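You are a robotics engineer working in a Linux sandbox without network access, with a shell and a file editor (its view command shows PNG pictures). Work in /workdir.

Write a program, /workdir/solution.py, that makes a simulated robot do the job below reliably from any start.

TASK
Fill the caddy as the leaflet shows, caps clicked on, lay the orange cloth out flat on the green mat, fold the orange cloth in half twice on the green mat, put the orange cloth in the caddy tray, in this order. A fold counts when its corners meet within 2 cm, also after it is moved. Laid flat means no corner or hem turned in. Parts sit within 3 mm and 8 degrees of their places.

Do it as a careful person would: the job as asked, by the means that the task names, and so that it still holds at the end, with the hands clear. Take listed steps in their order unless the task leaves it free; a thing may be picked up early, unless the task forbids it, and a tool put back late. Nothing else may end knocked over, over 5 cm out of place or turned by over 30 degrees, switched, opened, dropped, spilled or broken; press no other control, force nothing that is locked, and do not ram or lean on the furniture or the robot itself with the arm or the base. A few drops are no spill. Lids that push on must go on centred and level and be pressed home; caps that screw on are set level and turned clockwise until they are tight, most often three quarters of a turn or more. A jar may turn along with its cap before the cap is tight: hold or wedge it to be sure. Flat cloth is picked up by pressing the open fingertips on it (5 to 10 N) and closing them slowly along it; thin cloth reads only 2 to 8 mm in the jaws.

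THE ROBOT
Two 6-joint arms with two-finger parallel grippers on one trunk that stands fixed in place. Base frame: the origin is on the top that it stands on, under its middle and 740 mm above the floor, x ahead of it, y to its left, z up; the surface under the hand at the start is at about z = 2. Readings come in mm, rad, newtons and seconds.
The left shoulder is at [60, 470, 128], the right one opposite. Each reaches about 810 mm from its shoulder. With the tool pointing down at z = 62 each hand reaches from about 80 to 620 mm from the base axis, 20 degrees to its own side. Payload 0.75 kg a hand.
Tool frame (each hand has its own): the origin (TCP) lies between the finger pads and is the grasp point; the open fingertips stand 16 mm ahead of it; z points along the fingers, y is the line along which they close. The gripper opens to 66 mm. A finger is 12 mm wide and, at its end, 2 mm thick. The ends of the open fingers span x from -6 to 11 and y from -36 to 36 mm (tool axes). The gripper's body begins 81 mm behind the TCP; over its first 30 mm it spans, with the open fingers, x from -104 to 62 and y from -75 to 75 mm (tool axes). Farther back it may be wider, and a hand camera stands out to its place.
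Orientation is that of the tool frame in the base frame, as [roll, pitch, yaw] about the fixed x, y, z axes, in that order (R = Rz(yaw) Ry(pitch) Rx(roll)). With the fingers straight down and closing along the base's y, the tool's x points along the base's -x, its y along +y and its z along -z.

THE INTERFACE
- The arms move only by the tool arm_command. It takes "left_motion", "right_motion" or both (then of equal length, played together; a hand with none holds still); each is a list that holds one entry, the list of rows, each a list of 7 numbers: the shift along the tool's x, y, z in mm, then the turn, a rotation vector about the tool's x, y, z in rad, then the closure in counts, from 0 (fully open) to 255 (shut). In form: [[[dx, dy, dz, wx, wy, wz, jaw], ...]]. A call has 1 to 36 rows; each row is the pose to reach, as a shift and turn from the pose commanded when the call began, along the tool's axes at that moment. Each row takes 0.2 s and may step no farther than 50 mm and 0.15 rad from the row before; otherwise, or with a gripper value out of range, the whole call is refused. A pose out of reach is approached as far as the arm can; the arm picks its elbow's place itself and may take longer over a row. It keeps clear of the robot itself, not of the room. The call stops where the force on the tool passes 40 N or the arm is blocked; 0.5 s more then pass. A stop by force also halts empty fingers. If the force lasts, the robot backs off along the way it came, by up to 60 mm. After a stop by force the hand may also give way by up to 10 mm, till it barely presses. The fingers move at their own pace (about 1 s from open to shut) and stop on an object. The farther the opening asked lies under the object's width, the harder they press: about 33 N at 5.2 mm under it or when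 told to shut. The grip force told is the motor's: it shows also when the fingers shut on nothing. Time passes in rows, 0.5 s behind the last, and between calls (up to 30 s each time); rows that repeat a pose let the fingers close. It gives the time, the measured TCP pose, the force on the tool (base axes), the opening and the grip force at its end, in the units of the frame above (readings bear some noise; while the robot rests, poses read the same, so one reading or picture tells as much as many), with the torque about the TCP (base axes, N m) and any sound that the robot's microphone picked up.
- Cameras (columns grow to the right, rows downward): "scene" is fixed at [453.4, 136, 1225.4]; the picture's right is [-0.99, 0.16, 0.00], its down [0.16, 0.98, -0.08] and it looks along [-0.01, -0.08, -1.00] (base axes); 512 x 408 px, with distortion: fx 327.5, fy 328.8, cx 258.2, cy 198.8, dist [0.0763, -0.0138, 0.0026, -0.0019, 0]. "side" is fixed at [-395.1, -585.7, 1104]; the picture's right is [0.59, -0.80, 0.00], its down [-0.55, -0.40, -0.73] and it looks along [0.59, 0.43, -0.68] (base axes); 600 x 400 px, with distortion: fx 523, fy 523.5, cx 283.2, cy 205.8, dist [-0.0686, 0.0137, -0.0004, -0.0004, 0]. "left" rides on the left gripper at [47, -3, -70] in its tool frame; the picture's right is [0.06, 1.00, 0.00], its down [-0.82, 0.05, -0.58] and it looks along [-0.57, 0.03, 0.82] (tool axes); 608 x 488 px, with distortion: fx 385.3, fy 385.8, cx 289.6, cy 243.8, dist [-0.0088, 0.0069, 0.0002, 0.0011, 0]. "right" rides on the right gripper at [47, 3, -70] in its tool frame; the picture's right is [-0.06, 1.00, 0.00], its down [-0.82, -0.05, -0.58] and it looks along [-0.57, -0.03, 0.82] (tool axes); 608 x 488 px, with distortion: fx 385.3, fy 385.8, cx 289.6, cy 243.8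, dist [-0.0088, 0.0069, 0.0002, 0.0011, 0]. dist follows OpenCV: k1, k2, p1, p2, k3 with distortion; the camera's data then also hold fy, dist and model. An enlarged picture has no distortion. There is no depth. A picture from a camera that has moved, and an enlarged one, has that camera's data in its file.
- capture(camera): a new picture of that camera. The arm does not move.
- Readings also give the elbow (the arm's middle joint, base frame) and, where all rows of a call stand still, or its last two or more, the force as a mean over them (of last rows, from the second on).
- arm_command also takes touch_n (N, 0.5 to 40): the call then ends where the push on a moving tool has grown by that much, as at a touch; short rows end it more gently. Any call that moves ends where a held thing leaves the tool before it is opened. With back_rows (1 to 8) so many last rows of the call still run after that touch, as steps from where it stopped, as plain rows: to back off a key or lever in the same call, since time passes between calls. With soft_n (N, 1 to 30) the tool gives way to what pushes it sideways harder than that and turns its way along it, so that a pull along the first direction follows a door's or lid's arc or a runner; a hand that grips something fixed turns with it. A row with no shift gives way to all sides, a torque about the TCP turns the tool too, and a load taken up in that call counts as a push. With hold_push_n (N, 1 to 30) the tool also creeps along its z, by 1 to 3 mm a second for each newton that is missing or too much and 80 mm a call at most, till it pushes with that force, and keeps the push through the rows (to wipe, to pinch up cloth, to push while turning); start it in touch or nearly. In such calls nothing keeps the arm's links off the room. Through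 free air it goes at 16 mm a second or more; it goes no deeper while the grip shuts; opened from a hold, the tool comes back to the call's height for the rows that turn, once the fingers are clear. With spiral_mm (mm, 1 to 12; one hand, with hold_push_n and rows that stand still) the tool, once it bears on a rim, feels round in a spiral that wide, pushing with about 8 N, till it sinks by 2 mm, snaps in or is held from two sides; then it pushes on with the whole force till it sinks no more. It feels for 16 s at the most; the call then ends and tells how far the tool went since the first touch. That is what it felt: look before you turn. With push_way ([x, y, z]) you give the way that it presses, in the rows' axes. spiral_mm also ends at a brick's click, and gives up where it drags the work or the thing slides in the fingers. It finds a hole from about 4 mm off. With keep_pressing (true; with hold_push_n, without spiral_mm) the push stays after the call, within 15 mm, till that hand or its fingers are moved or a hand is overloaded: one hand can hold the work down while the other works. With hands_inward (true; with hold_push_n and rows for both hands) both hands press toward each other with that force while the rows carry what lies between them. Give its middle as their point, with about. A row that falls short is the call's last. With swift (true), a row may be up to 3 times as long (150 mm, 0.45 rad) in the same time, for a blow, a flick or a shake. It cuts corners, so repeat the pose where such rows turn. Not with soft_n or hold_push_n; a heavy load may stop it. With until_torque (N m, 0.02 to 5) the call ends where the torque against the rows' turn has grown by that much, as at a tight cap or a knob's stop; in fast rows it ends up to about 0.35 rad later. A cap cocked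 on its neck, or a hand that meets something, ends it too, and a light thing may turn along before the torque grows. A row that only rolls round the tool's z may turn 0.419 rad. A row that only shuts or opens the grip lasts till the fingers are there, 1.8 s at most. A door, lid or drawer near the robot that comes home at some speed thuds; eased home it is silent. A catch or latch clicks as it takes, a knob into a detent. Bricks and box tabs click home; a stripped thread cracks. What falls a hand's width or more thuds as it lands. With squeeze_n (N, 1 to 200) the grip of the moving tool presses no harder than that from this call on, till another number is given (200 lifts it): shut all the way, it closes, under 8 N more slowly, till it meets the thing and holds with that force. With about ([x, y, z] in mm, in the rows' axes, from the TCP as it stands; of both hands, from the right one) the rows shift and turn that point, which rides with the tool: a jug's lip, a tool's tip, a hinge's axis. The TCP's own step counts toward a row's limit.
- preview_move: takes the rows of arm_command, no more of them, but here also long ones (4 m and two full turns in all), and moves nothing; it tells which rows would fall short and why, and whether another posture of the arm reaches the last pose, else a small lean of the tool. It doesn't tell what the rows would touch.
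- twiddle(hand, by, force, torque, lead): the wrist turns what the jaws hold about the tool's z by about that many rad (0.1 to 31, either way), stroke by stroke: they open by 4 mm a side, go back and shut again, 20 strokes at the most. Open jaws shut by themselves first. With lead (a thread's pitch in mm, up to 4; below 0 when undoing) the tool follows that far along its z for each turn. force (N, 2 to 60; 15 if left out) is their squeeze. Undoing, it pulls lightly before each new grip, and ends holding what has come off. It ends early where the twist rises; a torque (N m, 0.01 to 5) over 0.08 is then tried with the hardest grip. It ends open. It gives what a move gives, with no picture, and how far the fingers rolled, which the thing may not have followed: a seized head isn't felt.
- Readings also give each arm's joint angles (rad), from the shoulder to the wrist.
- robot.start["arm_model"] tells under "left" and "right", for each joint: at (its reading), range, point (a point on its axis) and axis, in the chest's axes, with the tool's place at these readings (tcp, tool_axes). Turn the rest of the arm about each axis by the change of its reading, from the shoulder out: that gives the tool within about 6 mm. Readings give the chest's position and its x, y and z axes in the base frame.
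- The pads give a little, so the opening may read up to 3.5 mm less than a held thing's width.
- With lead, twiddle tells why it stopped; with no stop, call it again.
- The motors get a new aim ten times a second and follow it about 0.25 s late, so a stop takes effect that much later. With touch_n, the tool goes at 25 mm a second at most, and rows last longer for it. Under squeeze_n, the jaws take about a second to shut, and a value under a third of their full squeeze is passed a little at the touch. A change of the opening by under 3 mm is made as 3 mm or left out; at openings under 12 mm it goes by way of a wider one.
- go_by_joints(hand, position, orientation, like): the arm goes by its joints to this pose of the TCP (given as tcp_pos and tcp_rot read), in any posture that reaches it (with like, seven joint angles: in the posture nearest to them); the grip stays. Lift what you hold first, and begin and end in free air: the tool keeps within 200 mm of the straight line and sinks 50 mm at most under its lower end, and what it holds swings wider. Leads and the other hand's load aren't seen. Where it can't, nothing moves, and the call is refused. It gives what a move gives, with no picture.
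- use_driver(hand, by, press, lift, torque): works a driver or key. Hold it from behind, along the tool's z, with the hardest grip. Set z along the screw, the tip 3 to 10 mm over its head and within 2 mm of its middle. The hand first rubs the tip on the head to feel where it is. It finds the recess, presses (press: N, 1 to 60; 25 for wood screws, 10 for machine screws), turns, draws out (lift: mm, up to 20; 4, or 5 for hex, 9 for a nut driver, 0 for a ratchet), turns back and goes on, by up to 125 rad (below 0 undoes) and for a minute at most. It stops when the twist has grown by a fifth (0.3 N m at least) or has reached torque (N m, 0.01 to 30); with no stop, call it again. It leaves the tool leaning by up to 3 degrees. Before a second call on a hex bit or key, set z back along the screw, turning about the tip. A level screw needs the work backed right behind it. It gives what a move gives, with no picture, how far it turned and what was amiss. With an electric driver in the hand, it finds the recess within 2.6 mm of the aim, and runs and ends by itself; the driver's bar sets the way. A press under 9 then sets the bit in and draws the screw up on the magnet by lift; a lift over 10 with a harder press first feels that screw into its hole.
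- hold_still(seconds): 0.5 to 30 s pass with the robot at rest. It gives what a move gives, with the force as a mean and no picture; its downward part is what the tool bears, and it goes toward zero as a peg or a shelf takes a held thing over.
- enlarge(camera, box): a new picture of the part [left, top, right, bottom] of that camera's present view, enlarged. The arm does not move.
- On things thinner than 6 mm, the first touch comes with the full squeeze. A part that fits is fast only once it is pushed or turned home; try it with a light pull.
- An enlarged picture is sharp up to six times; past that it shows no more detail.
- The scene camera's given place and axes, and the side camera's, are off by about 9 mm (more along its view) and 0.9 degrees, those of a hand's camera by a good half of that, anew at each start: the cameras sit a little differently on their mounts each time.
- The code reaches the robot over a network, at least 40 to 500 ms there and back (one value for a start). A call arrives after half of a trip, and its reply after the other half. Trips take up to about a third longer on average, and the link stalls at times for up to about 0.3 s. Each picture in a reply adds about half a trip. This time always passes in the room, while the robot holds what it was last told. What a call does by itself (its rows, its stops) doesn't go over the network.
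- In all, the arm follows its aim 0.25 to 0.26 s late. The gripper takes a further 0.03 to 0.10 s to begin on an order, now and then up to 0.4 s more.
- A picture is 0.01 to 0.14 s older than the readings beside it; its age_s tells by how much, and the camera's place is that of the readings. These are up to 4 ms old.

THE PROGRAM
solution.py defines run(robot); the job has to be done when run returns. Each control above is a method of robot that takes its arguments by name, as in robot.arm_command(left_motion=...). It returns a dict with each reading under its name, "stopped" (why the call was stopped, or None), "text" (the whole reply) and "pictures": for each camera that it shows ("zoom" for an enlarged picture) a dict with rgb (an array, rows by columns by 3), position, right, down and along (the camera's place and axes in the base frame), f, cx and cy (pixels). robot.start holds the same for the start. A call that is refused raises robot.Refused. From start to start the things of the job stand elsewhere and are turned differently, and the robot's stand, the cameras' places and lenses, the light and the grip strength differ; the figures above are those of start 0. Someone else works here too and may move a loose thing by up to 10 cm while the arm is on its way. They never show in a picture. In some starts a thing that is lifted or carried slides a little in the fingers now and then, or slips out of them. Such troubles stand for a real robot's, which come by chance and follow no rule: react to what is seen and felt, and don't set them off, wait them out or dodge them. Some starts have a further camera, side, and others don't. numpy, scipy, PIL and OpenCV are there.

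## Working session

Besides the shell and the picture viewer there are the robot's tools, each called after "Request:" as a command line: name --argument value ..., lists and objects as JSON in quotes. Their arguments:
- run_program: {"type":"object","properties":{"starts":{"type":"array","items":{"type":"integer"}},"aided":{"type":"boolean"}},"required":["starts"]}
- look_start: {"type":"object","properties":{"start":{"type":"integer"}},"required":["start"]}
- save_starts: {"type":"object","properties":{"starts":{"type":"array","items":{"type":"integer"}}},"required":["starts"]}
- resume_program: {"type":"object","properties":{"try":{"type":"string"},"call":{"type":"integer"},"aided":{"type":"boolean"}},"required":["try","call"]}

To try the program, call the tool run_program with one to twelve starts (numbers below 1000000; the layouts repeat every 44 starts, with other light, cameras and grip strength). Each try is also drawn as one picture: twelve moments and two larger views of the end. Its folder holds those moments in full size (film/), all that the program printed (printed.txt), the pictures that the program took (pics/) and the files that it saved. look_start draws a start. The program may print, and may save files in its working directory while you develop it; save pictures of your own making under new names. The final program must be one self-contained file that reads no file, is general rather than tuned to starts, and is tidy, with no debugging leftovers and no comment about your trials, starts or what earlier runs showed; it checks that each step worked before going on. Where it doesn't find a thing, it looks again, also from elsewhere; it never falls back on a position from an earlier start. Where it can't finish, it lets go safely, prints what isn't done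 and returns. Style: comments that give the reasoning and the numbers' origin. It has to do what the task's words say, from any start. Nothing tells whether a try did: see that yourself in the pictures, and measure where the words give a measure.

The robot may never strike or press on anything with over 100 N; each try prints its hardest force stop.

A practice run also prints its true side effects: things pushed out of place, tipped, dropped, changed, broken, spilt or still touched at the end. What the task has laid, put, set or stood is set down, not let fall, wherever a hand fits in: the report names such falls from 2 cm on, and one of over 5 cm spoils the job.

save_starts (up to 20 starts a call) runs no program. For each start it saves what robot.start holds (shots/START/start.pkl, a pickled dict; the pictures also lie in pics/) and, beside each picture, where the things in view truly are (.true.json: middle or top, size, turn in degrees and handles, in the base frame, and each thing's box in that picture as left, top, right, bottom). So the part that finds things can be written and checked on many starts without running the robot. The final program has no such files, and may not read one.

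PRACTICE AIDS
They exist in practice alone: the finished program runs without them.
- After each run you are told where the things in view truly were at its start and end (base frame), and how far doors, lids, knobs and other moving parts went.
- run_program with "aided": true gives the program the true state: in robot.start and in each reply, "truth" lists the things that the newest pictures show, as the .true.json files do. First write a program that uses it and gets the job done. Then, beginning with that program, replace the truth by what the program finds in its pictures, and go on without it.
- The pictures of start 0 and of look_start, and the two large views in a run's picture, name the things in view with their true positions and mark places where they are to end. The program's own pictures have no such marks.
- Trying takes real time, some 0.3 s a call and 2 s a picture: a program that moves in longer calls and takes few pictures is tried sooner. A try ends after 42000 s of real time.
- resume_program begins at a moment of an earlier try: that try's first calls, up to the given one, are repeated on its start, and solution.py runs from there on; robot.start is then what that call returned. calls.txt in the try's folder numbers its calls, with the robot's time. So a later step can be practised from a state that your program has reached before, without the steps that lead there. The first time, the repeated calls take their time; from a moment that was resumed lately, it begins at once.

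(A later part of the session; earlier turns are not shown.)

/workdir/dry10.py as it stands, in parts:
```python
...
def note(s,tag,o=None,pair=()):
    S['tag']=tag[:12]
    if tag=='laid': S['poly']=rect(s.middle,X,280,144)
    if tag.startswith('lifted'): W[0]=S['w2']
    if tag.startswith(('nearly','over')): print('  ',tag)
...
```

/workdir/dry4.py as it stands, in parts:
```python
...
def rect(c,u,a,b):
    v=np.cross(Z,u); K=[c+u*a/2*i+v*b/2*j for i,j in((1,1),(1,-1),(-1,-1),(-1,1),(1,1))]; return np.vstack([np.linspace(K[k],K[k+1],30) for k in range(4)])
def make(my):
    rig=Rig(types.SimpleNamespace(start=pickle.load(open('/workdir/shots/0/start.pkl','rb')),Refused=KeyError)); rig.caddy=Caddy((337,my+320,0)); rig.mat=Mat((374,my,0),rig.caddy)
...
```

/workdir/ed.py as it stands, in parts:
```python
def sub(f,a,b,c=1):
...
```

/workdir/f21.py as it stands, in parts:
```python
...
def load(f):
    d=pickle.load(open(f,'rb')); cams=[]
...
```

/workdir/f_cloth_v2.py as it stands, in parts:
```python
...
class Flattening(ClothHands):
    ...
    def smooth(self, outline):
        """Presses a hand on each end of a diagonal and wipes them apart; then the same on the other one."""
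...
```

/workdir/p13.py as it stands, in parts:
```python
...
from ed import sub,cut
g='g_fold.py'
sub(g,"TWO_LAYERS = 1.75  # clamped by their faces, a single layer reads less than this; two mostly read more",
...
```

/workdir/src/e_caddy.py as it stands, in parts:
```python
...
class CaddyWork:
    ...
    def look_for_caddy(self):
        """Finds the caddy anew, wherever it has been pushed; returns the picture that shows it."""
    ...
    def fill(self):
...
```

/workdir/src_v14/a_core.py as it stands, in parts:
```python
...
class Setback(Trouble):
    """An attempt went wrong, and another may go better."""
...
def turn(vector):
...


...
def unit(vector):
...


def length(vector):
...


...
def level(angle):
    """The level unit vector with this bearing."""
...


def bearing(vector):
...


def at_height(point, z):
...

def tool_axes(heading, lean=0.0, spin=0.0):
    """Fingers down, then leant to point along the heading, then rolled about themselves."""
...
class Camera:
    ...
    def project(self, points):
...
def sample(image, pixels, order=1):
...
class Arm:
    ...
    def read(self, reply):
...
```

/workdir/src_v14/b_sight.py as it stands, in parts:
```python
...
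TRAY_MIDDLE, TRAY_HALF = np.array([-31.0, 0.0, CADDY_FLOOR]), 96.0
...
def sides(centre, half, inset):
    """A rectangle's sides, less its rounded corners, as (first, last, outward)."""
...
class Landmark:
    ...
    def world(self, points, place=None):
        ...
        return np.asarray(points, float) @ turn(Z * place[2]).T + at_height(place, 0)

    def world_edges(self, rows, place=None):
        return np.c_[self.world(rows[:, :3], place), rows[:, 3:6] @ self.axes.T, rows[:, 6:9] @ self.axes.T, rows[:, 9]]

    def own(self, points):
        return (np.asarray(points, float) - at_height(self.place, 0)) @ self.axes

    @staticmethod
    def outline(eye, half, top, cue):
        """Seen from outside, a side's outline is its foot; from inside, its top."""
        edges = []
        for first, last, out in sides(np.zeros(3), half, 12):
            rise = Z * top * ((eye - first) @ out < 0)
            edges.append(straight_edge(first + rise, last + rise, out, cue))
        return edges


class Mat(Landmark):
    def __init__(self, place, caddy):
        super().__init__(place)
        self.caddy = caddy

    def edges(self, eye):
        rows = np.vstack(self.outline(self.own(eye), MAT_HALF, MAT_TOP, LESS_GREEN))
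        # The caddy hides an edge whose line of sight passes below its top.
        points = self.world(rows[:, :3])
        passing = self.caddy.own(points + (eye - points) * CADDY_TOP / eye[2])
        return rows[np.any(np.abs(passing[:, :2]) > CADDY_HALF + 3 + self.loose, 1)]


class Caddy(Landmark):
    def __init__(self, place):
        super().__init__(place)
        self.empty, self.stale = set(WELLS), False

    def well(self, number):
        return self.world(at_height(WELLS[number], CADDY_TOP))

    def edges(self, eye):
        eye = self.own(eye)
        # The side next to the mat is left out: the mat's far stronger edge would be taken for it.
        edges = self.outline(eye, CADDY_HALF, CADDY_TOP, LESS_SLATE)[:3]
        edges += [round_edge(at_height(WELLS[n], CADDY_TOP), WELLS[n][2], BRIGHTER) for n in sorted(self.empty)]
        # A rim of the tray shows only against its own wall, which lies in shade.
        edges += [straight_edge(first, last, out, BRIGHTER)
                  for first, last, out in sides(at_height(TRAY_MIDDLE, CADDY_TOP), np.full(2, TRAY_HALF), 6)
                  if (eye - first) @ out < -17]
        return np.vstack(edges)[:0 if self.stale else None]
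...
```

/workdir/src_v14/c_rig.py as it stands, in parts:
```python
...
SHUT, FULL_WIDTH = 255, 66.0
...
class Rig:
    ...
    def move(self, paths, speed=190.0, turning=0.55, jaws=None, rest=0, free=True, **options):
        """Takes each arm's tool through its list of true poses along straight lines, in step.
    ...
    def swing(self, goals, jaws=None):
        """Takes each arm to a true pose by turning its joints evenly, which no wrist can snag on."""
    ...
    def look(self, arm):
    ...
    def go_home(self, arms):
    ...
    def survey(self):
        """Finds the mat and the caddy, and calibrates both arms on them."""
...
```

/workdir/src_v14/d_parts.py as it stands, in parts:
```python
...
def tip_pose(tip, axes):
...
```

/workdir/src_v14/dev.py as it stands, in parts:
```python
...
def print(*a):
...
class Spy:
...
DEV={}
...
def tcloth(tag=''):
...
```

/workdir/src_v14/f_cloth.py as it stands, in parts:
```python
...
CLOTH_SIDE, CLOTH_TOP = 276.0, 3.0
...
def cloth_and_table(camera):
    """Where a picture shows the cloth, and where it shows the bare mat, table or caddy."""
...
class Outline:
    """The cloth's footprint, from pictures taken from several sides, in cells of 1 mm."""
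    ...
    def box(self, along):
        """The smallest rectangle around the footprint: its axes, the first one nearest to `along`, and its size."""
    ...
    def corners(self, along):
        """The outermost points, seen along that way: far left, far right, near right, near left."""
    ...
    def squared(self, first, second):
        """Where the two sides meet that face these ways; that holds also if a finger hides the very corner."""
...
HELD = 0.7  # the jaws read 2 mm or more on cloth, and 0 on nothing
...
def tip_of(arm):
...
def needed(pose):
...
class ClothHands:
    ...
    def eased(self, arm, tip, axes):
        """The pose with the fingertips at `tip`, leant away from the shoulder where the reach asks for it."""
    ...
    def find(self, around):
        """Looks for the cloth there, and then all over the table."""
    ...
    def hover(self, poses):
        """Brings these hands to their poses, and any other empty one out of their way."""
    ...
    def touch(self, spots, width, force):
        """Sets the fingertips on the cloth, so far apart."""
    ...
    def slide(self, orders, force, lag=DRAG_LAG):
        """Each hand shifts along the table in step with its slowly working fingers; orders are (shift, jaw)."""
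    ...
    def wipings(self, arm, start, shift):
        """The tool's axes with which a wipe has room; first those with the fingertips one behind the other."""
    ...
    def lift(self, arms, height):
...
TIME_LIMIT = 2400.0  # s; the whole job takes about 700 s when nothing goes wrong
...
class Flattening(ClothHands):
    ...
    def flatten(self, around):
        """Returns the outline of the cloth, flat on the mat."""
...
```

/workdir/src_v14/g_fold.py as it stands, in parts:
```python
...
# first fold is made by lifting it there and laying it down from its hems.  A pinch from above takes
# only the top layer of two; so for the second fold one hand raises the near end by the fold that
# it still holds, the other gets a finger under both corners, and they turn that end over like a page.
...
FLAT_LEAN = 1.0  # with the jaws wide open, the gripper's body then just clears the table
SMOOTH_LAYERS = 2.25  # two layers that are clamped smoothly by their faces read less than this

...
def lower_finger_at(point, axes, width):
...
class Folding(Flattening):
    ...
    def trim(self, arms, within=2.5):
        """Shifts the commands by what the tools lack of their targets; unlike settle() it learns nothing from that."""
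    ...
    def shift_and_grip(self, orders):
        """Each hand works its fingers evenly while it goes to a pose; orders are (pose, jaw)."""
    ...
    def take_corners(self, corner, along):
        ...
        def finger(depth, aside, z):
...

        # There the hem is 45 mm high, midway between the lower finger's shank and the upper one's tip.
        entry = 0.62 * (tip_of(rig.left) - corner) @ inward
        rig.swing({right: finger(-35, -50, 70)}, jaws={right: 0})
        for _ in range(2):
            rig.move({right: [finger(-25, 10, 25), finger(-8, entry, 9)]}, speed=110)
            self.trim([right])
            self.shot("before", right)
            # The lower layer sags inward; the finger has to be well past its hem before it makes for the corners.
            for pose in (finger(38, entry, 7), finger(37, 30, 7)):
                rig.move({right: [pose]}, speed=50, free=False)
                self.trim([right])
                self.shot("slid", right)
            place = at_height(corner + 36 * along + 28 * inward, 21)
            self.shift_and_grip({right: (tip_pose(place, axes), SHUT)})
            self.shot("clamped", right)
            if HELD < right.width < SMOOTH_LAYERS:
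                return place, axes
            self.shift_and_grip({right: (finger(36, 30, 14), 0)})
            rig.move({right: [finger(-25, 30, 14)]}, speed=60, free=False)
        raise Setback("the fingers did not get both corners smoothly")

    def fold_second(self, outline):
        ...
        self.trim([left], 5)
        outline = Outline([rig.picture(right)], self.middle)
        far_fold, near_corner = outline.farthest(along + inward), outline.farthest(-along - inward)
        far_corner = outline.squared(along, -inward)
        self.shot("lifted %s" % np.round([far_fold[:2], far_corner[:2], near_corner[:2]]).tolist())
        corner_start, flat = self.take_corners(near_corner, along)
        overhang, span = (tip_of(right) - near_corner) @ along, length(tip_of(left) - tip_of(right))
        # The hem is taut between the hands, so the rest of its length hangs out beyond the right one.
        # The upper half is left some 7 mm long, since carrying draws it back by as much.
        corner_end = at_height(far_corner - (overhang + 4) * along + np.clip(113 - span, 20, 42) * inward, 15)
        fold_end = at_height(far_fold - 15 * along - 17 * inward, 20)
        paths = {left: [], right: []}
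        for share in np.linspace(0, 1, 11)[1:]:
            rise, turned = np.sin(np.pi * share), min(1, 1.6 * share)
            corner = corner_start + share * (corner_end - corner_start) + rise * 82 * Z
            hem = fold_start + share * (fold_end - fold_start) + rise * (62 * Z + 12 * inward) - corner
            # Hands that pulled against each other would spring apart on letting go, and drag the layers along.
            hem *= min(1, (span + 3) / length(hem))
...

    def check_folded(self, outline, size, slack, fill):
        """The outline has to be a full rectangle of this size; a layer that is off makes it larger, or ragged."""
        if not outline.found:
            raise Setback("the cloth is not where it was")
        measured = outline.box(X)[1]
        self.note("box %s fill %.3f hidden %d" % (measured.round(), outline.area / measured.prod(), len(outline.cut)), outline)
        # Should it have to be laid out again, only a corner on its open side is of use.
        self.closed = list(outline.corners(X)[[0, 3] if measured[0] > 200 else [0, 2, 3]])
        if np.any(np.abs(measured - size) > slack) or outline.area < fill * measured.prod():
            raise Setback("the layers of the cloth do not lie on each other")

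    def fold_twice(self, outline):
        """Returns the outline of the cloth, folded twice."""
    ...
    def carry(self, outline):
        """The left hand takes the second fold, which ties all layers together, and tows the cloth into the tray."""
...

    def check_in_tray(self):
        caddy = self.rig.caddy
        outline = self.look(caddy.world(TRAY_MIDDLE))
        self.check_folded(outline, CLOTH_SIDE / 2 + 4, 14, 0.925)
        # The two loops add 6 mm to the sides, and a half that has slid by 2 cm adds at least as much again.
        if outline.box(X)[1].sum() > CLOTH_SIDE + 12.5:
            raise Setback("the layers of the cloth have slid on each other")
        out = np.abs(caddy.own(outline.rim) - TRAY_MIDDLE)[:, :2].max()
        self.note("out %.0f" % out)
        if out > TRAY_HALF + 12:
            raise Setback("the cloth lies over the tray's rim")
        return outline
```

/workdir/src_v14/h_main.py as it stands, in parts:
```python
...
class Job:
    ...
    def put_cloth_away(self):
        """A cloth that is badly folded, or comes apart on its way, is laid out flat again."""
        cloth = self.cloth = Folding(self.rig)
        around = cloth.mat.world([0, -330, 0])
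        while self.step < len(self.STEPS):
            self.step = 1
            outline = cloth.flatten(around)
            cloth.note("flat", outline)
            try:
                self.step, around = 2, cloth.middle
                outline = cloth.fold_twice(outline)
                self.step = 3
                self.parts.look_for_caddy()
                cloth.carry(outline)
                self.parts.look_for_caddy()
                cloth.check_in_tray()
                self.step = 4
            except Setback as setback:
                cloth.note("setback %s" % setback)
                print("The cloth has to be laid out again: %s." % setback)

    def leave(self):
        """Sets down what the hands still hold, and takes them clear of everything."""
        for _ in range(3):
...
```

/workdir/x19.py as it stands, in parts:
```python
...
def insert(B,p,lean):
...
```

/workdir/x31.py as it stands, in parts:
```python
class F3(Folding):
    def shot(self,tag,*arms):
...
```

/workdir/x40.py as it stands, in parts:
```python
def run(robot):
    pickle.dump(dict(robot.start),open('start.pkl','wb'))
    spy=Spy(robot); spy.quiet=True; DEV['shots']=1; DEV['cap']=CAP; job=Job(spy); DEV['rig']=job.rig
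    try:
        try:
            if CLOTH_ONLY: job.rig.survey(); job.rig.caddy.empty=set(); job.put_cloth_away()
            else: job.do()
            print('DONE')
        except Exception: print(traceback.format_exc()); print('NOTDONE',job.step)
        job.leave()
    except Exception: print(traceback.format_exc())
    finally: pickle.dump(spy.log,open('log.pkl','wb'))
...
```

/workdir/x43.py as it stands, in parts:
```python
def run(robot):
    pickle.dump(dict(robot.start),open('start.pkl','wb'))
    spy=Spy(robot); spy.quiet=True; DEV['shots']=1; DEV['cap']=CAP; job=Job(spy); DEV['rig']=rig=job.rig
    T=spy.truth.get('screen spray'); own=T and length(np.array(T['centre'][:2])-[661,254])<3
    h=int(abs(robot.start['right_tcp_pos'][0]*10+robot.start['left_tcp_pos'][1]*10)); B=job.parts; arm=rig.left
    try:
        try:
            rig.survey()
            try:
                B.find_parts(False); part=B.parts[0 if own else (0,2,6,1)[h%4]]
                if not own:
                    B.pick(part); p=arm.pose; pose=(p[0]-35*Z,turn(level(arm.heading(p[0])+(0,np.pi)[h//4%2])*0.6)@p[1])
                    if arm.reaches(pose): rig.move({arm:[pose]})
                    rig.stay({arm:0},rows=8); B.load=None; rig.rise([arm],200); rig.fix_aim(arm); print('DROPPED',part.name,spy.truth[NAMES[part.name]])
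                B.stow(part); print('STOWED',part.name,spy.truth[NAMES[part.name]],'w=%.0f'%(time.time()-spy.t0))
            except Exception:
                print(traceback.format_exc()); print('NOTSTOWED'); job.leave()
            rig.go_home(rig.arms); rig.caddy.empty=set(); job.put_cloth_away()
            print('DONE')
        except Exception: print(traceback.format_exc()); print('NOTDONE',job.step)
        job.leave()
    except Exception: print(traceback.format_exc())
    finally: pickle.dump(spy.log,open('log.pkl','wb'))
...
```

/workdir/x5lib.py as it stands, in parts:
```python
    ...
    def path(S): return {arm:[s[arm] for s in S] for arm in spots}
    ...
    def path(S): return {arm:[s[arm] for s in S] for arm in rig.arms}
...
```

View /workdir/v/a.png

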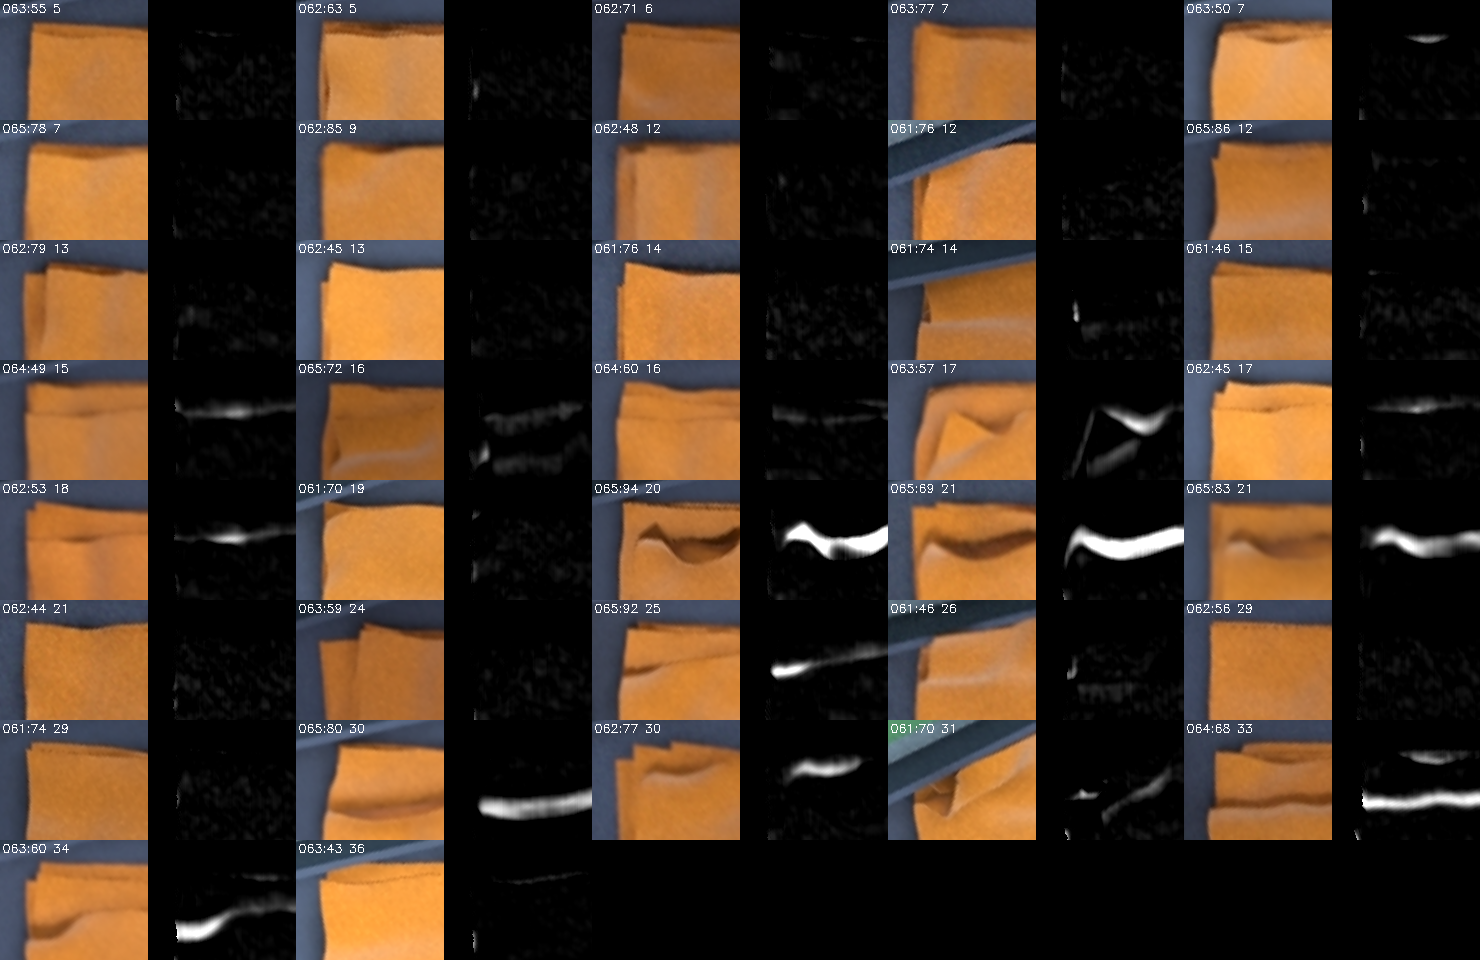

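```bash
cd /workdir && python3 - <<'E'
import sys; sys.path.insert(0,'/workdir')
from ed import *
sub('g_fold.py','''            # The lower layer sags inward; the finger has to be well past its hem before it makes for the corners.
            for pose in (finger(38, entry, 7), finger(37, 30, 7)):
                rig.move({right: [pose]}, speed=50, free=False)
                self.trim([right])
                self.shot("slid", right)
            place = at_height(corner + 36 * along + 28 * inward, 21)
''','''            # The lower layer sags inward, so the finger goes in low.  Then it lifts the hem off the mat,
            # and draws it backward on its way to the corners: a corner that it pushed would roll under.
            for poses in ([finger(34, entry, 7)], [finger(41, entry, 20), finger(33, 30, 20)]):
                rig.move({right: poses}, speed=50, free=False)
                self.trim([right])
                self.shot("slid", right)
            place = at_height(corner + 33 * along + 28 * inward, 24)
''')
sub('g_fold.py','''finger(36, 30, 14), 0)})
            rig.move({right: [finger(-25, 30, 14)]}''','''finger(33, 30, 17), 0)})
            rig.move({right: [finger(-25, 30, 17)]}''')
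sub('g_fold.py','''        # The upper half is left some 7 mm long, since carrying draws it back by as much.
        corner_end = at_height(far_corner - (overhang + 4) * along + np.clip(113 - span, 20, 42) * inward, 15)''',
'''        # The upper half is left some 10 mm long, since carrying draws it back by as much.
        corner_end = at_height(far_corner - (overhang + 1) * along + np.clip(116 - span, 23, 45) * inward, 15)''')
sub('g_fold.py','def check_folded(self, outline, size, slack, fill):','def check_folded(self, outline, size, slack, fill, tail=X):')
sub('g_fold.py','measured = outline.box(X)[1]\n','measured = outline.box(tail)[1]\n')
sub('g_fold.py','list(outline.corners(X)[[0, 3] if','list(outline.corners(tail)[[0, 3] if')
s=open('src/g_fold.py').read(); s=s[:s.index('    def check_in_tray(self):')]+'''    @staticmethod
    def top_hem_lag(outline, corner, tail, inward):
        """How far behind the open end the top layer's hem seems to lie, near the corner.

        Seen from that end, a hem has a dark gap under it; one that stands up seems to lie farther back.
        """
        camera = max(outline.cameras, key=lambda camera: unit(camera.position - corner) @ tail)
        back, aside = np.meshgrid(np.arange(-14, 46, 0.5), np.arange(4, 45, 0.5), indexing="ij")
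        pixels = camera.project(at_height(corner, 7) - back[..., None] * tail + aside[..., None] * inward)
        red, cloth = sample(camera.smooth[..., 0], pixels), sample(cloth_and_table(camera)[0].astype(np.float32), pixels) > 0.5
        # A gap is up to 12 mm wide, at least 6 mm long, and an eighth darker than the cloth on both its sides.
        dark = (red < 0.88 * cv2.morphologyEx(red, cv2.MORPH_CLOSE, np.ones((25, 1)))) & (distance_transform_edt(cloth) > 3)
        return 0.5 * (np.nonzero(dark.sum(1) >= 12)[0].max(initial=0) - np.median(np.argmax(cloth, 0)))

    def draw_top_layer(self, start, shift):
        """The left hand wipes the top layer that way, which takes up the slack that carrying has left in it."""
        arm = self.rig.left
        axes = needed(next(self.wipings(arm, start, shift), None))
        self.hover({arm: self.eased(arm, start + 80 * Z, axes)})
        self.touch({arm: (start, axes)}, 14, 4)
        self.slide({arm: (shift, arm.jaw)}, 4)
        self.lift([arm], 110)

    def check_in_tray(self, may_wipe=True):
        caddy = self.rig.caddy
        outline = self.look(caddy.world(TRAY_MIDDLE))
        self.check_folded(outline, CLOTH_SIDE / 2 + 4, 14, 0.925, -Y)
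        axes, size = outline.box(-Y)
        # The two loops add 6 mm to the sides, and a half that has slid by 2 cm adds at least as much again.
        if size.sum() > CLOTH_SIDE + 12:
            raise Setback("the layers of the cloth have slid on each other")
        if np.abs(caddy.own(outline.rim) - TRAY_MIDDLE)[:, :2].max() > TRAY_HALF + 12:
            raise Setback("the cloth lies over the tray's rim")
        tail, inward, _ = axes.T
        corner = outline.squared(tail, -inward)
        lag = self.top_hem_lag(outline, corner, tail, inward)
        self.note("lag %.0f" % lag)
        if lag > MEETING:
            if not may_wipe:
                raise Setback("the top layer's corner does not meet the others")
            self.draw_top_layer(at_height(corner - (lag + 24) * tail + 24 * inward, 12), (lag - 12) * tail)
            self.check_in_tray(False)
'''
open('src/g_fold.py','w').write(s)
sub('g_fold.py','SMOOTH_LAYERS = 2.25','MEETING = 20.0  # corners meet within this, as the task says\nSMOOTH_LAYERS = 2.25')
sub('h_main.py','''                cloth.note("setback %s" % setback)
''','''                cloth.note("setback %s" % setback)
                # Laying it out takes some 300 s, and is not begun only to be broken off.
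                if self.rig.time > TIME_LIMIT - 300:
                    raise
''')
E
cat > f24.py <<'E'
from f21 import *
for f in sorted(glob.glob('runs/06[1-5]_start*/o*.pkl')):
    d=pickle.load(open(f,'rb'))
    if not d['tag'].startswith('box') or d['C'][:,1].mean()<60 or np.ptp(d['C'],axis=0).max()>60: continue
    d,cams=load(f); C=d['C']; o=Outline(cams,d['around']); ax,size=o.box(-Y); t,i,_=ax.T
    lag=Folding.top_hem_lag(o,o.squared(t,-i),t,i); ok=lag<=20 and size.sum()<=288 and o.area>=.925*size.prod()
    print('%.0f:%.0f%s'%(length(C[:,None]-C).max(),lag,'+' if ok else '-'),end=' ')
E
python3 f24.py; echo; cat dry10.py | head -50; sed -n 1,200p src/c_rig.py
```

```text
15:-13+ 26:-16- 19:-13- 31:14- 29:-12- 14:-18- 14:-14+ 12:-20+ 21:-14- 13:-14+ 17:13+ 12:-12+ 18:18+ 29:-12- 5:-12+ 6:-13+ 30:14- 13:-13+ 9:-12+ 36:-12- 7:9+ 5:-12+ 17:24- 24:-15- 34:38- 7:-14+ 15:16+ 16:-14+ 33:32- 21:27- 16:-12+ 7:-12+ 30:36- 21:26- 12:-12+ 25:26- 20:25- 
exec(open('/workdir/dry4.py').read().split("if len(sys.argv)==1")[0])
Folding.trim=lambda *a:None; G['holds']=lambda a:a.jaw==255
def sg(self,orders,_=0):
    self.rig.move({a:[p] for a,(p,j) in orders.items()})
    for a,(p,j) in orders.items(): a.jaw=j
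Folding.shift_and_grip=sg
W=[2.]
Arm.width=property(lambda s:W[0],lambda s,v:None)
def note(s,tag,o=None,pair=()):
    S['tag']=tag[:12]
    if tag=='laid': S['poly']=rect(s.middle,X,280,144)
    if tag.startswith('lifted'): W[0]=S['w2']
    if tag.startswith(('nearly','over')): print('  ',tag)
ClothHands.note=note; ClothHands.shot=lambda s,t,*a:note(s,t)
for my in (-40,-140):
  for dx,dy,a,w2 in ((20,32,0,2.),(8,20,.08,2.),(8,20,-.08,2.),(-14,-32,0,2.)):
    rig,w=make(my); print(my,dx,dy,a); W[0]=2.; S['w2']=w2
    S['poly']=rect(w.spot+dx*X+dy*Y,level(a),276,276); S['C']=S['poly'][:120:30]; o=w.look(w.spot)
    def f():
        o2=w.fold_first(o); w.fold_second(o2)
    attempt('fold',f); rig.left.jaw=rig.right.jaw=0
    S['poly']=rect(w.middle+69*X,level(a/3),140,140); o=w.look(w.middle)
    attempt('carry',lambda:w.carry(o))


# ---------------------------------------------------------------------------
# The robot as a whole: moving its arms to true poses, and looking.
# ---------------------------------------------------------------------------

ROW_TIME, ROWS_A_CALL = 0.2, 36
SHUT, FULL_WIDTH = 255, 66.0
# Views of a point from which an arm's errors can be told apart, as
# (heading away from the arm's own, lean, spin, distance).
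CALIBRATION_VIEWS = [(0, 0.0, 0, 400), (0.45, 0.35, 0.3, 280), (0, 0.0, 0.9, 260), (0, 0.55, 0, 270),
                     (-0.45, 0.3, -0.3, 250), (0, 0.0, -0.9, 260)]


def jaw_for(width):
    return int(round(np.clip(SHUT * (1 - width / FULL_WIDTH), 0, SHUT)))


def jaw_steps(arm, count):
    """Even steps to the opening asked for.  Under 12 mm the gripper follows no small steps, so that part is one."""
    jaws = np.linspace(jaw_for(arm.width), arm.jaw, count + 1)[1:]
    return np.where(jaws > jaw_for(13), max(arm.jaw, jaw_for(13)), jaws)


class Rig:
    def __init__(self, robot):
        self.robot = robot
        self.left, self.right = Arm("left", robot.start), Arm("right", robot.start)
        self.arms = (self.left, self.right)
        self.fixed_cameras = [name for name in ("scene", "side") if name in robot.start["pictures"]]
        self.caddy = self.mat = self.landmarks = None
        self.surveyed, self.heard, self.time = False, [], 0.0

    def rows_for(self, arm, poses):
        """What the joints have to read at each of these true poses."""
        plan = [arm.joints_for(pose, 0.08) for pose in poses]
        if any(q is None for q in plan):
            raise Setback("the %s hand cannot reach %s" % (arm.name, poses[-1][0].round()))
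        return plan

    def move(self, paths, speed=190.0, turning=0.55, jaws=None, rest=0, free=True, **options):
        """Takes each arm's tool through its list of true poses along straight lines, in step.

        Speed is in mm/s and turning in rad/s.  `free` says that nothing pushes on the tools, so
        that where they end tells of the joints' friction.
        """
        corners = {arm: [arm.target or arm.pose] + list(path) for arm, path in paths.items()}
        poses = {arm: [] for arm in paths}
        for k in range(len(next(iter(paths.values())))):
            seconds = max(max(length(c[k + 1][0] - c[k][0]) / speed,
                              length(turn_of(c[k][1].T @ c[k + 1][1])) / turning) for c in corners.values())
            count = max(1, int(np.ceil(seconds / ROW_TIME)))
            for arm, c in corners.items():
                poses[arm] += [between(c[k], c[k + 1], (n + 1) / count) for n in range(count)]
        plans = {arm: self.rows_for(arm, poses[arm] + poses[arm][-1:] * rest) for arm in paths}
        for arm, path in paths.items():
            arm.target = path[-1]
        return self.play(plans, jaws, free, **options)

    def swing(self, goals, jaws=None):
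        """Takes each arm to a true pose by turning its joints evenly, which no wrist can snag on."""
        ends = {arm: self.rows_for(arm, [pose])[0] for arm, pose in goals.items()}
        count = 1 + int(max(np.abs(q - arm.q).max() for arm, q in ends.items()) / 0.12)
        for arm, pose in goals.items():
            arm.target = pose
        return self.play({arm: list(np.linspace(arm.q, q, count + 1)[1:]) for arm, q in ends.items()}, jaws)

    def play(self, plans, jaws=None, free=True, **options):
        """Sends each arm through its list of joint readings; returns the last reply."""
        before = {arm: arm.q for arm in plans}
        for arm, jaw in (jaws or {}).items():
            arm.jaw = jaw
        steps = {arm: [(arm.forward(arm.q), arm.aim)] + [(arm.forward(q), arm.command_for(q)) for q in plan]
                 for arm, plan in plans.items()}
        rows = {arm: [] for arm in plans}
        for k in range(1, len(next(iter(steps.values())))):
            # A row may step 50 mm and 0.15 rad at the most; a longer one is cut up.
            count = 1 + int(max(max(length(s[k][1][0] - s[k - 1][1][0]) / 48,
                                    length(turn_of(s[k - 1][1][1].T @ s[k][1][1])) / 0.135) for s in steps.values()))
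            for arm, s in steps.items():
                rows[arm] += [tuple(between(a, b, (n + 1) / count) for a, b in zip(s[k - 1], s[k]))
                              for n in range(count)]
        first, total = 0, len(next(iter(rows.values())))
        while first < total:
            # Beyond 1.4 rad from a call's start, rotation vectors step farther than their turns do.
            last = first + 1
            while last < min(total, first + ROWS_A_CALL) and all(
                    length(turn_of(arm.aim[1].T @ rows[arm][last][1][1])) < 1.4 for arm in rows):
                last += 1
            reply = self.send({arm: rows[arm][first:last] for arm in rows}, **options)
            first = total if reply["stopped"] else last
        for arm in plans:
            if free and not reply["stopped"]:
                arm.learn(before[arm])
        return reply

    def send(self, rows, gradually=False, **options):
        """One call.  Rows are (reading expected, pose commanded) for each arm.

        The fingers are told their new opening at once, or gradually over the rows.
        """
        motions = {}
        for arm, steps in rows.items():
            position, axes = arm.aim
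            jaws = jaw_steps(arm, len(steps)) if gradually else [arm.jaw] * len(steps)
            motions[arm.name + "_motion"] = [[
                [*map(float, axes.T @ (aim[0] - position)), *map(float, turn_of(axes.T @ aim[1])), int(round(jaw))]
                for (_, aim), jaw in zip(steps, jaws)]]
        try:
            reply = self.robot.arm_command(**motions, **options)
        except self.robot.Refused as refusal:
            raise Setback("a move was refused: %s" % refusal)
        self.heard.append(str(reply.get("heard", "")))
        self.time = reply["time_s"]
        shortfalls = [float(mm) + 100 * float(rad) for mm, rad in re.findall(r"short by ([\d.]+) mm and ([\d.]+) rad", reply["text"])]
        if max(shortfalls, default=0) > 15 and not reply["stopped"] and any(
                np.abs(motion)[..., :6].max() > 1e-6 for motion in motions.values()):
            reply["stopped"] = "out of reach"
        for arm in self.arms:
            arm.read(reply)
        for arm, steps in rows.items():
            expected, arm.aim = steps[-1]
            if "is now the measured one" in (reply["stopped"] or "") and "touch_n" not in options:
                arm.aim = arm.reading
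            elif reply["stopped"]:
                # The robot has put the command where the tool got to, which only the readings tell.
                expected, aim = min(steps, key=lambda step: length(step[0][0] - arm.reading[0])
                                    + 100 * length(turn_of(step[0][1].T @ arm.reading[1])))
                arm.aim = (aim[0] + arm.reading[0] - expected[0], aim[1])
            elif "hold_push_n" in options:
                ahead = arm.aim[1] @ options.get("push_way", Z)
                arm.aim = (arm.aim[0] + ahead * (ahead @ (arm.reading[0] - expected[0])), arm.aim[1])
            else:
                continue
            arm.goal, arm.target, arm.aim_known = arm.q, None, False
        if reply["stopped"] and "touch_n" not in options and "spiral_mm" not in options:
            raise Setback("a move was stopped: " + reply["stopped"])
        return reply

    def stay(self, jaws, rows=1, **options):
        """Works the fingers and leaves the commanded poses as they are."""
        for arm, jaw in jaws.items():
            arm.jaw = jaw
        return self.send({arm: [(arm.reading, arm.aim)] * rows for arm in jaws}, **options)

    def settle(self, arms, within=1.5, tries=3):
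        """Repeats the last pose until the tools stand that near to it."""
        for _ in range(tries):
            off = [arm for arm in arms if length(arm.pose[0] - arm.target[0]) > within]
            if not off:
                return
            for arm in off:
                arm.goal = arm.q
            self.move({arm: [arm.target] for arm in off})

    def ease_in(self, arm, pose):
        """Comes down on a pose from 20 mm above it, and returns the picture taken there.

        Every joint gets a run-up well beyond its friction, always from the same side.  So the tool
        ends within about half a millimetre of where it did the time before.
        """
        q, above = self.rows_for(arm, [pose, raised(pose, 20)])
        above = np.where(np.abs(q - above) < 0.002, q, above)
        # What the way down lacks of that is made up beforehand, up there, where nothing is near.
        extra = np.where(q > above, 1, -1) * np.maximum(0.012 + FRICTION - np.abs(q - above), 0)
        arm.target = pose
        self.play({arm: [above] + [above - share * extra for share in (1, 1, 0.5)]
                   + list(np.linspace(above, q, 6))}, free=False)
        return self.picture(arm)

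    def ease_on(self, arm, depth):
        """Goes straight down from where the tool is.  Joints that would barely move are left stuck."""
        change = self.rows_for(arm, [raised(arm.pose, -depth)])[0] - arm.q
        shares = np.linspace(0, 1, 4 + int(depth / 6))[1:]
        self.play({arm: [arm.goal + share * change * (np.abs(change) > 0.0015) for share in shares]}, free=False)
        arm.target = None

    def picture(self, arm):
        """A picture from the hand's camera, with the pose that the camera truly has."""
        picture = self.robot.capture(camera=arm.name)["pictures"][arm.name]
        if arm.gains is None:
            arm.gains = white_balance(picture["rgb"])
        camera = Camera(picture, arm.gains)
        arm.read_camera(camera)
        camera = camera.placed(*arm.eye(arm.pose))
        camera.fingers = finger_cover(camera, arm.pose, arm.width) < 0
        return camera

    def learn_from(self, arm, camera):
        """Refines the arm's errors by the landmarks in its newest picture, and places that anew."""
        span, slack = (0.14, 15) if not arm.sightings else (0.05, 8) if len(arm.sightings) < 4 else (0.012, 3)
        seen = Sighting(camera, self.landmarks, span, slack)
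        if seen.good:
            seen.camera = arm.lens.placed(seen.camera.position, seen.camera.axes)  # the picture itself isn't kept
            arm.sightings.append((arm.q, seen))
            calibrate(self.arms, self.landmarks, 0.01 if self.surveyed else 100)
        return camera.placed(*arm.eye(arm.pose))

    def look(self, arm):
        return self.learn_from(arm, self.picture(arm))
```

```bash
cd /workdir && python3 - <<'E'
import sys; sys.path.insert(0,'/workdir')
from ed import *
sub('g_fold.py','(lag - 12) * tail)','0.55 * lag * tail)')
E
cat > x44.py <<'E'
VARIANTS=dict(A=([[(34,0,7)],[(41,0,20),(33,30,20)]],(33,28,24)),B=([[(36,0,7)],[(26,30,7)]],(28,28,21)),C=([[(34,0,7)],[(46,0,32),(38,30,30)]],(36,28,28)))
_take=Folding.take_corners
def _trial(self,corner,along):
    if DEV.get('tried'): return _take(self,corner,along)
    DEV['tried']=1; rig,right=self.rig,self.rig.right; inward=np.cross(Z,along)
    axes=turn(-inward*FLAT_LEAN)@turn(along*0.42)@tool_axes(bearing(along),0,-np.pi/2)
    finger=lambda d,a,z:lower_finger_at(at_height(corner+d*along+a*inward,z),axes,FULL_WIDTH)
    entry=0.62*(tip_of(rig.left)-corner)@inward
    near=lambda:(lambda C:C[np.argsort(C[:,0])[:2]])(tcloth())
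    rig.swing({right:finger(-35,-50,70)},jaws={right:0})
    def attempt(name):
        moves,(d,a,z)=VARIANTS[name]
        rig.move({right:[finger(-25,10,25),finger(-8,entry,9)]},speed=110); self.trim([right]); self.shot('before'+name,right)
        for poses in moves:
            rig.move({right:[finger(p,q or entry,r) for p,q,r in poses]},speed=50,free=False); self.trim([right]); self.shot('slid',right)
        place=at_height(corner+d*along+a*inward,z); self.shift_and_grip({right:(tip_pose(place,axes),SHUT)}); self.shot('clamped',right)
        N=near(); return place,N[:,2].min()>19 and right.width>HELD
    def back(name):
        d,a,z=VARIANTS[name][1]; self.shift_and_grip({right:(finger(d,30,z-7),0)}); rig.move({right:[finger(-25,30,z-7)]},speed=60,free=False)
    place,ok=attempt('A'); good={'A':ok}
    if ok and DEV['key']%2: return place,axes
    last='A'
    for name in 'BC':
        back(last); place,good[name]=attempt(name); last=name
    best=next((n for n in 'ACB' if good[n]),'A')
    if best!=last: back(last); place,_=attempt(best)
    return place,axes
Folding.take_corners=_trial
MEETING=13
def loop(job):
    cloth=job.cloth=Folding(job.rig); around=cloth.mat.world([0,-330,0])
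    while True:
        outline=cloth.flatten(around); cloth.note('flat',outline); around=cloth.middle
        try:
            try: outline=cloth.fold_twice(outline)
            except Setback as s:
                if 'second fold' not in str(s): raise
                cloth.note('ignored %s'%s); outline=cloth.find(cloth.middle+69*cloth.along)
            job.parts.look_for_caddy(); cloth.carry(outline); job.parts.look_for_caddy(); cloth.check_in_tray(); print('DONE')
        except Setback as s: cloth.note('setback %s'%s)
        if time.time()-job.rig.robot.t0>CAP-500: return
def run(robot):
    pickle.dump(dict(robot.start),open('start.pkl','wb'))
    spy=Spy(robot); spy.quiet=True; DEV['shots']=1; DEV['cap']=CAP; job=Job(spy); DEV['rig']=job.rig
    DEV['key']=key=int(round(abs(sum(robot.start['left_tcp_pos']))*10)); print('key',key%2,key%3)
    try:
        try:
            job.rig.survey()
            if key%3: job.rig.caddy.empty=set()
            else: job.parts.fill(); job.rig.go_home(job.rig.arms)
            loop(job)
        except Exception: print(traceback.format_exc()); print('NOTDONE',job.step)
        job.leave()
    except Exception: print(traceback.format_exc())
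    finally: pickle.dump(spy.log,open('log.pkl','wb'))
CAP=3700
E
./mk.sh x40.py && python3 dry10.py 2>&1 | head -30
cat > dry12.py <<'E'
exec(open('/workdir/dry10.py').read().split("for my in")[0])
for my in (-40,-90,-140):
  for a in (-.35,-.2,0):
    for dx,dy in((0,0),(-15,-12)):
      rig,w=make(my); rig.caddy.empty=set(); tail=level(-np.pi/2+a); inward=np.cross(Z,tail); m=rig.caddy.world(TRAY_MIDDLE)+dx*X+dy*Y
      S['poly']=rect(m,tail,140,140); corner=m+70*tail-70*inward; o=w.look(m)
      attempt('wipe',lambda:w.draw_top_layer(at_height(corner-48*tail+24*inward,12),14*tail))
E
sed -i 's/^exec(open(.\/workdir\/dry10.py.*/&\nglobals().update({k:G[k] for k in ("TRAY_MIDDLE","at_height") if k in G})/' dry12.py; python3 dry12.py 2>&1 | head -20
```

```text
-40 20 32 0
  HANDS fold 9
   over [[476.0, -34.0], [459.0, -137.0]]
-40 8 20 0.08
   over [[476.0, -34.0], [459.0, -137.0]]
-40 8 20 -0.08
   over [[476.0, -34.0], [459.0, -137.0]]
-40 -14 -32 0
   over [[476.0, -34.0], [459.0, -137.0]]
-140 20 32 0
   over [[477.0, -75.0], [459.0, -178.0]]
-140 8 20 0.08
   over [[477.0, -75.0], [459.0, -178.0]]
-140 8 20 -0.08
   over [[477.0, -75.0], [459.0, -178.0]]
-140 -14 -32 0
  WARN fold left [ 205. -114.   47.] elbow 0.42 pitch 1.51 step 0.16 gap 159
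  WARN fold left [ 205. -114.   21.] elbow 0.46 pitch 1.51 step 0.04 gap 144
   over [[477.0, -75.0], [459.0, -178.0]]
Traceback (most recent call last):
  File "/workdir/dry12.py", line 8, in <module>
    attempt('wipe',lambda:w.draw_top_layer(at_height(corner-48*tail+24*inward,12),14*tail))
    ~~~~~~~^^^^^^^^^^^^^^^^^^^^^^^^^^^^^^^^^^^^^^^^^^^^^^^^^^^^^^^^^^^^^^^^^^^^^^^^^^^^^^^^
  File "<string>", line 36, in attempt
  File "/workdir/dry12.py", line 8, in <lambda>
    attempt('wipe',lambda:w.draw_top_layer(at_height(corner-48*tail+24*inward,12),14*tail))
                          ~~~~~~~~~~~~~~~~^^^^^^^^^^^^^^^^^^^^^^^^^^^^^^^^^^^^^^^^^^^^^^^^
  File "<string>", line 2809, in draw_top_layer
  File "<string>", line 1936, in needed
ValueError: The truth value of an array with more than one element is ambiguous. Use a.any() or a.all()
```

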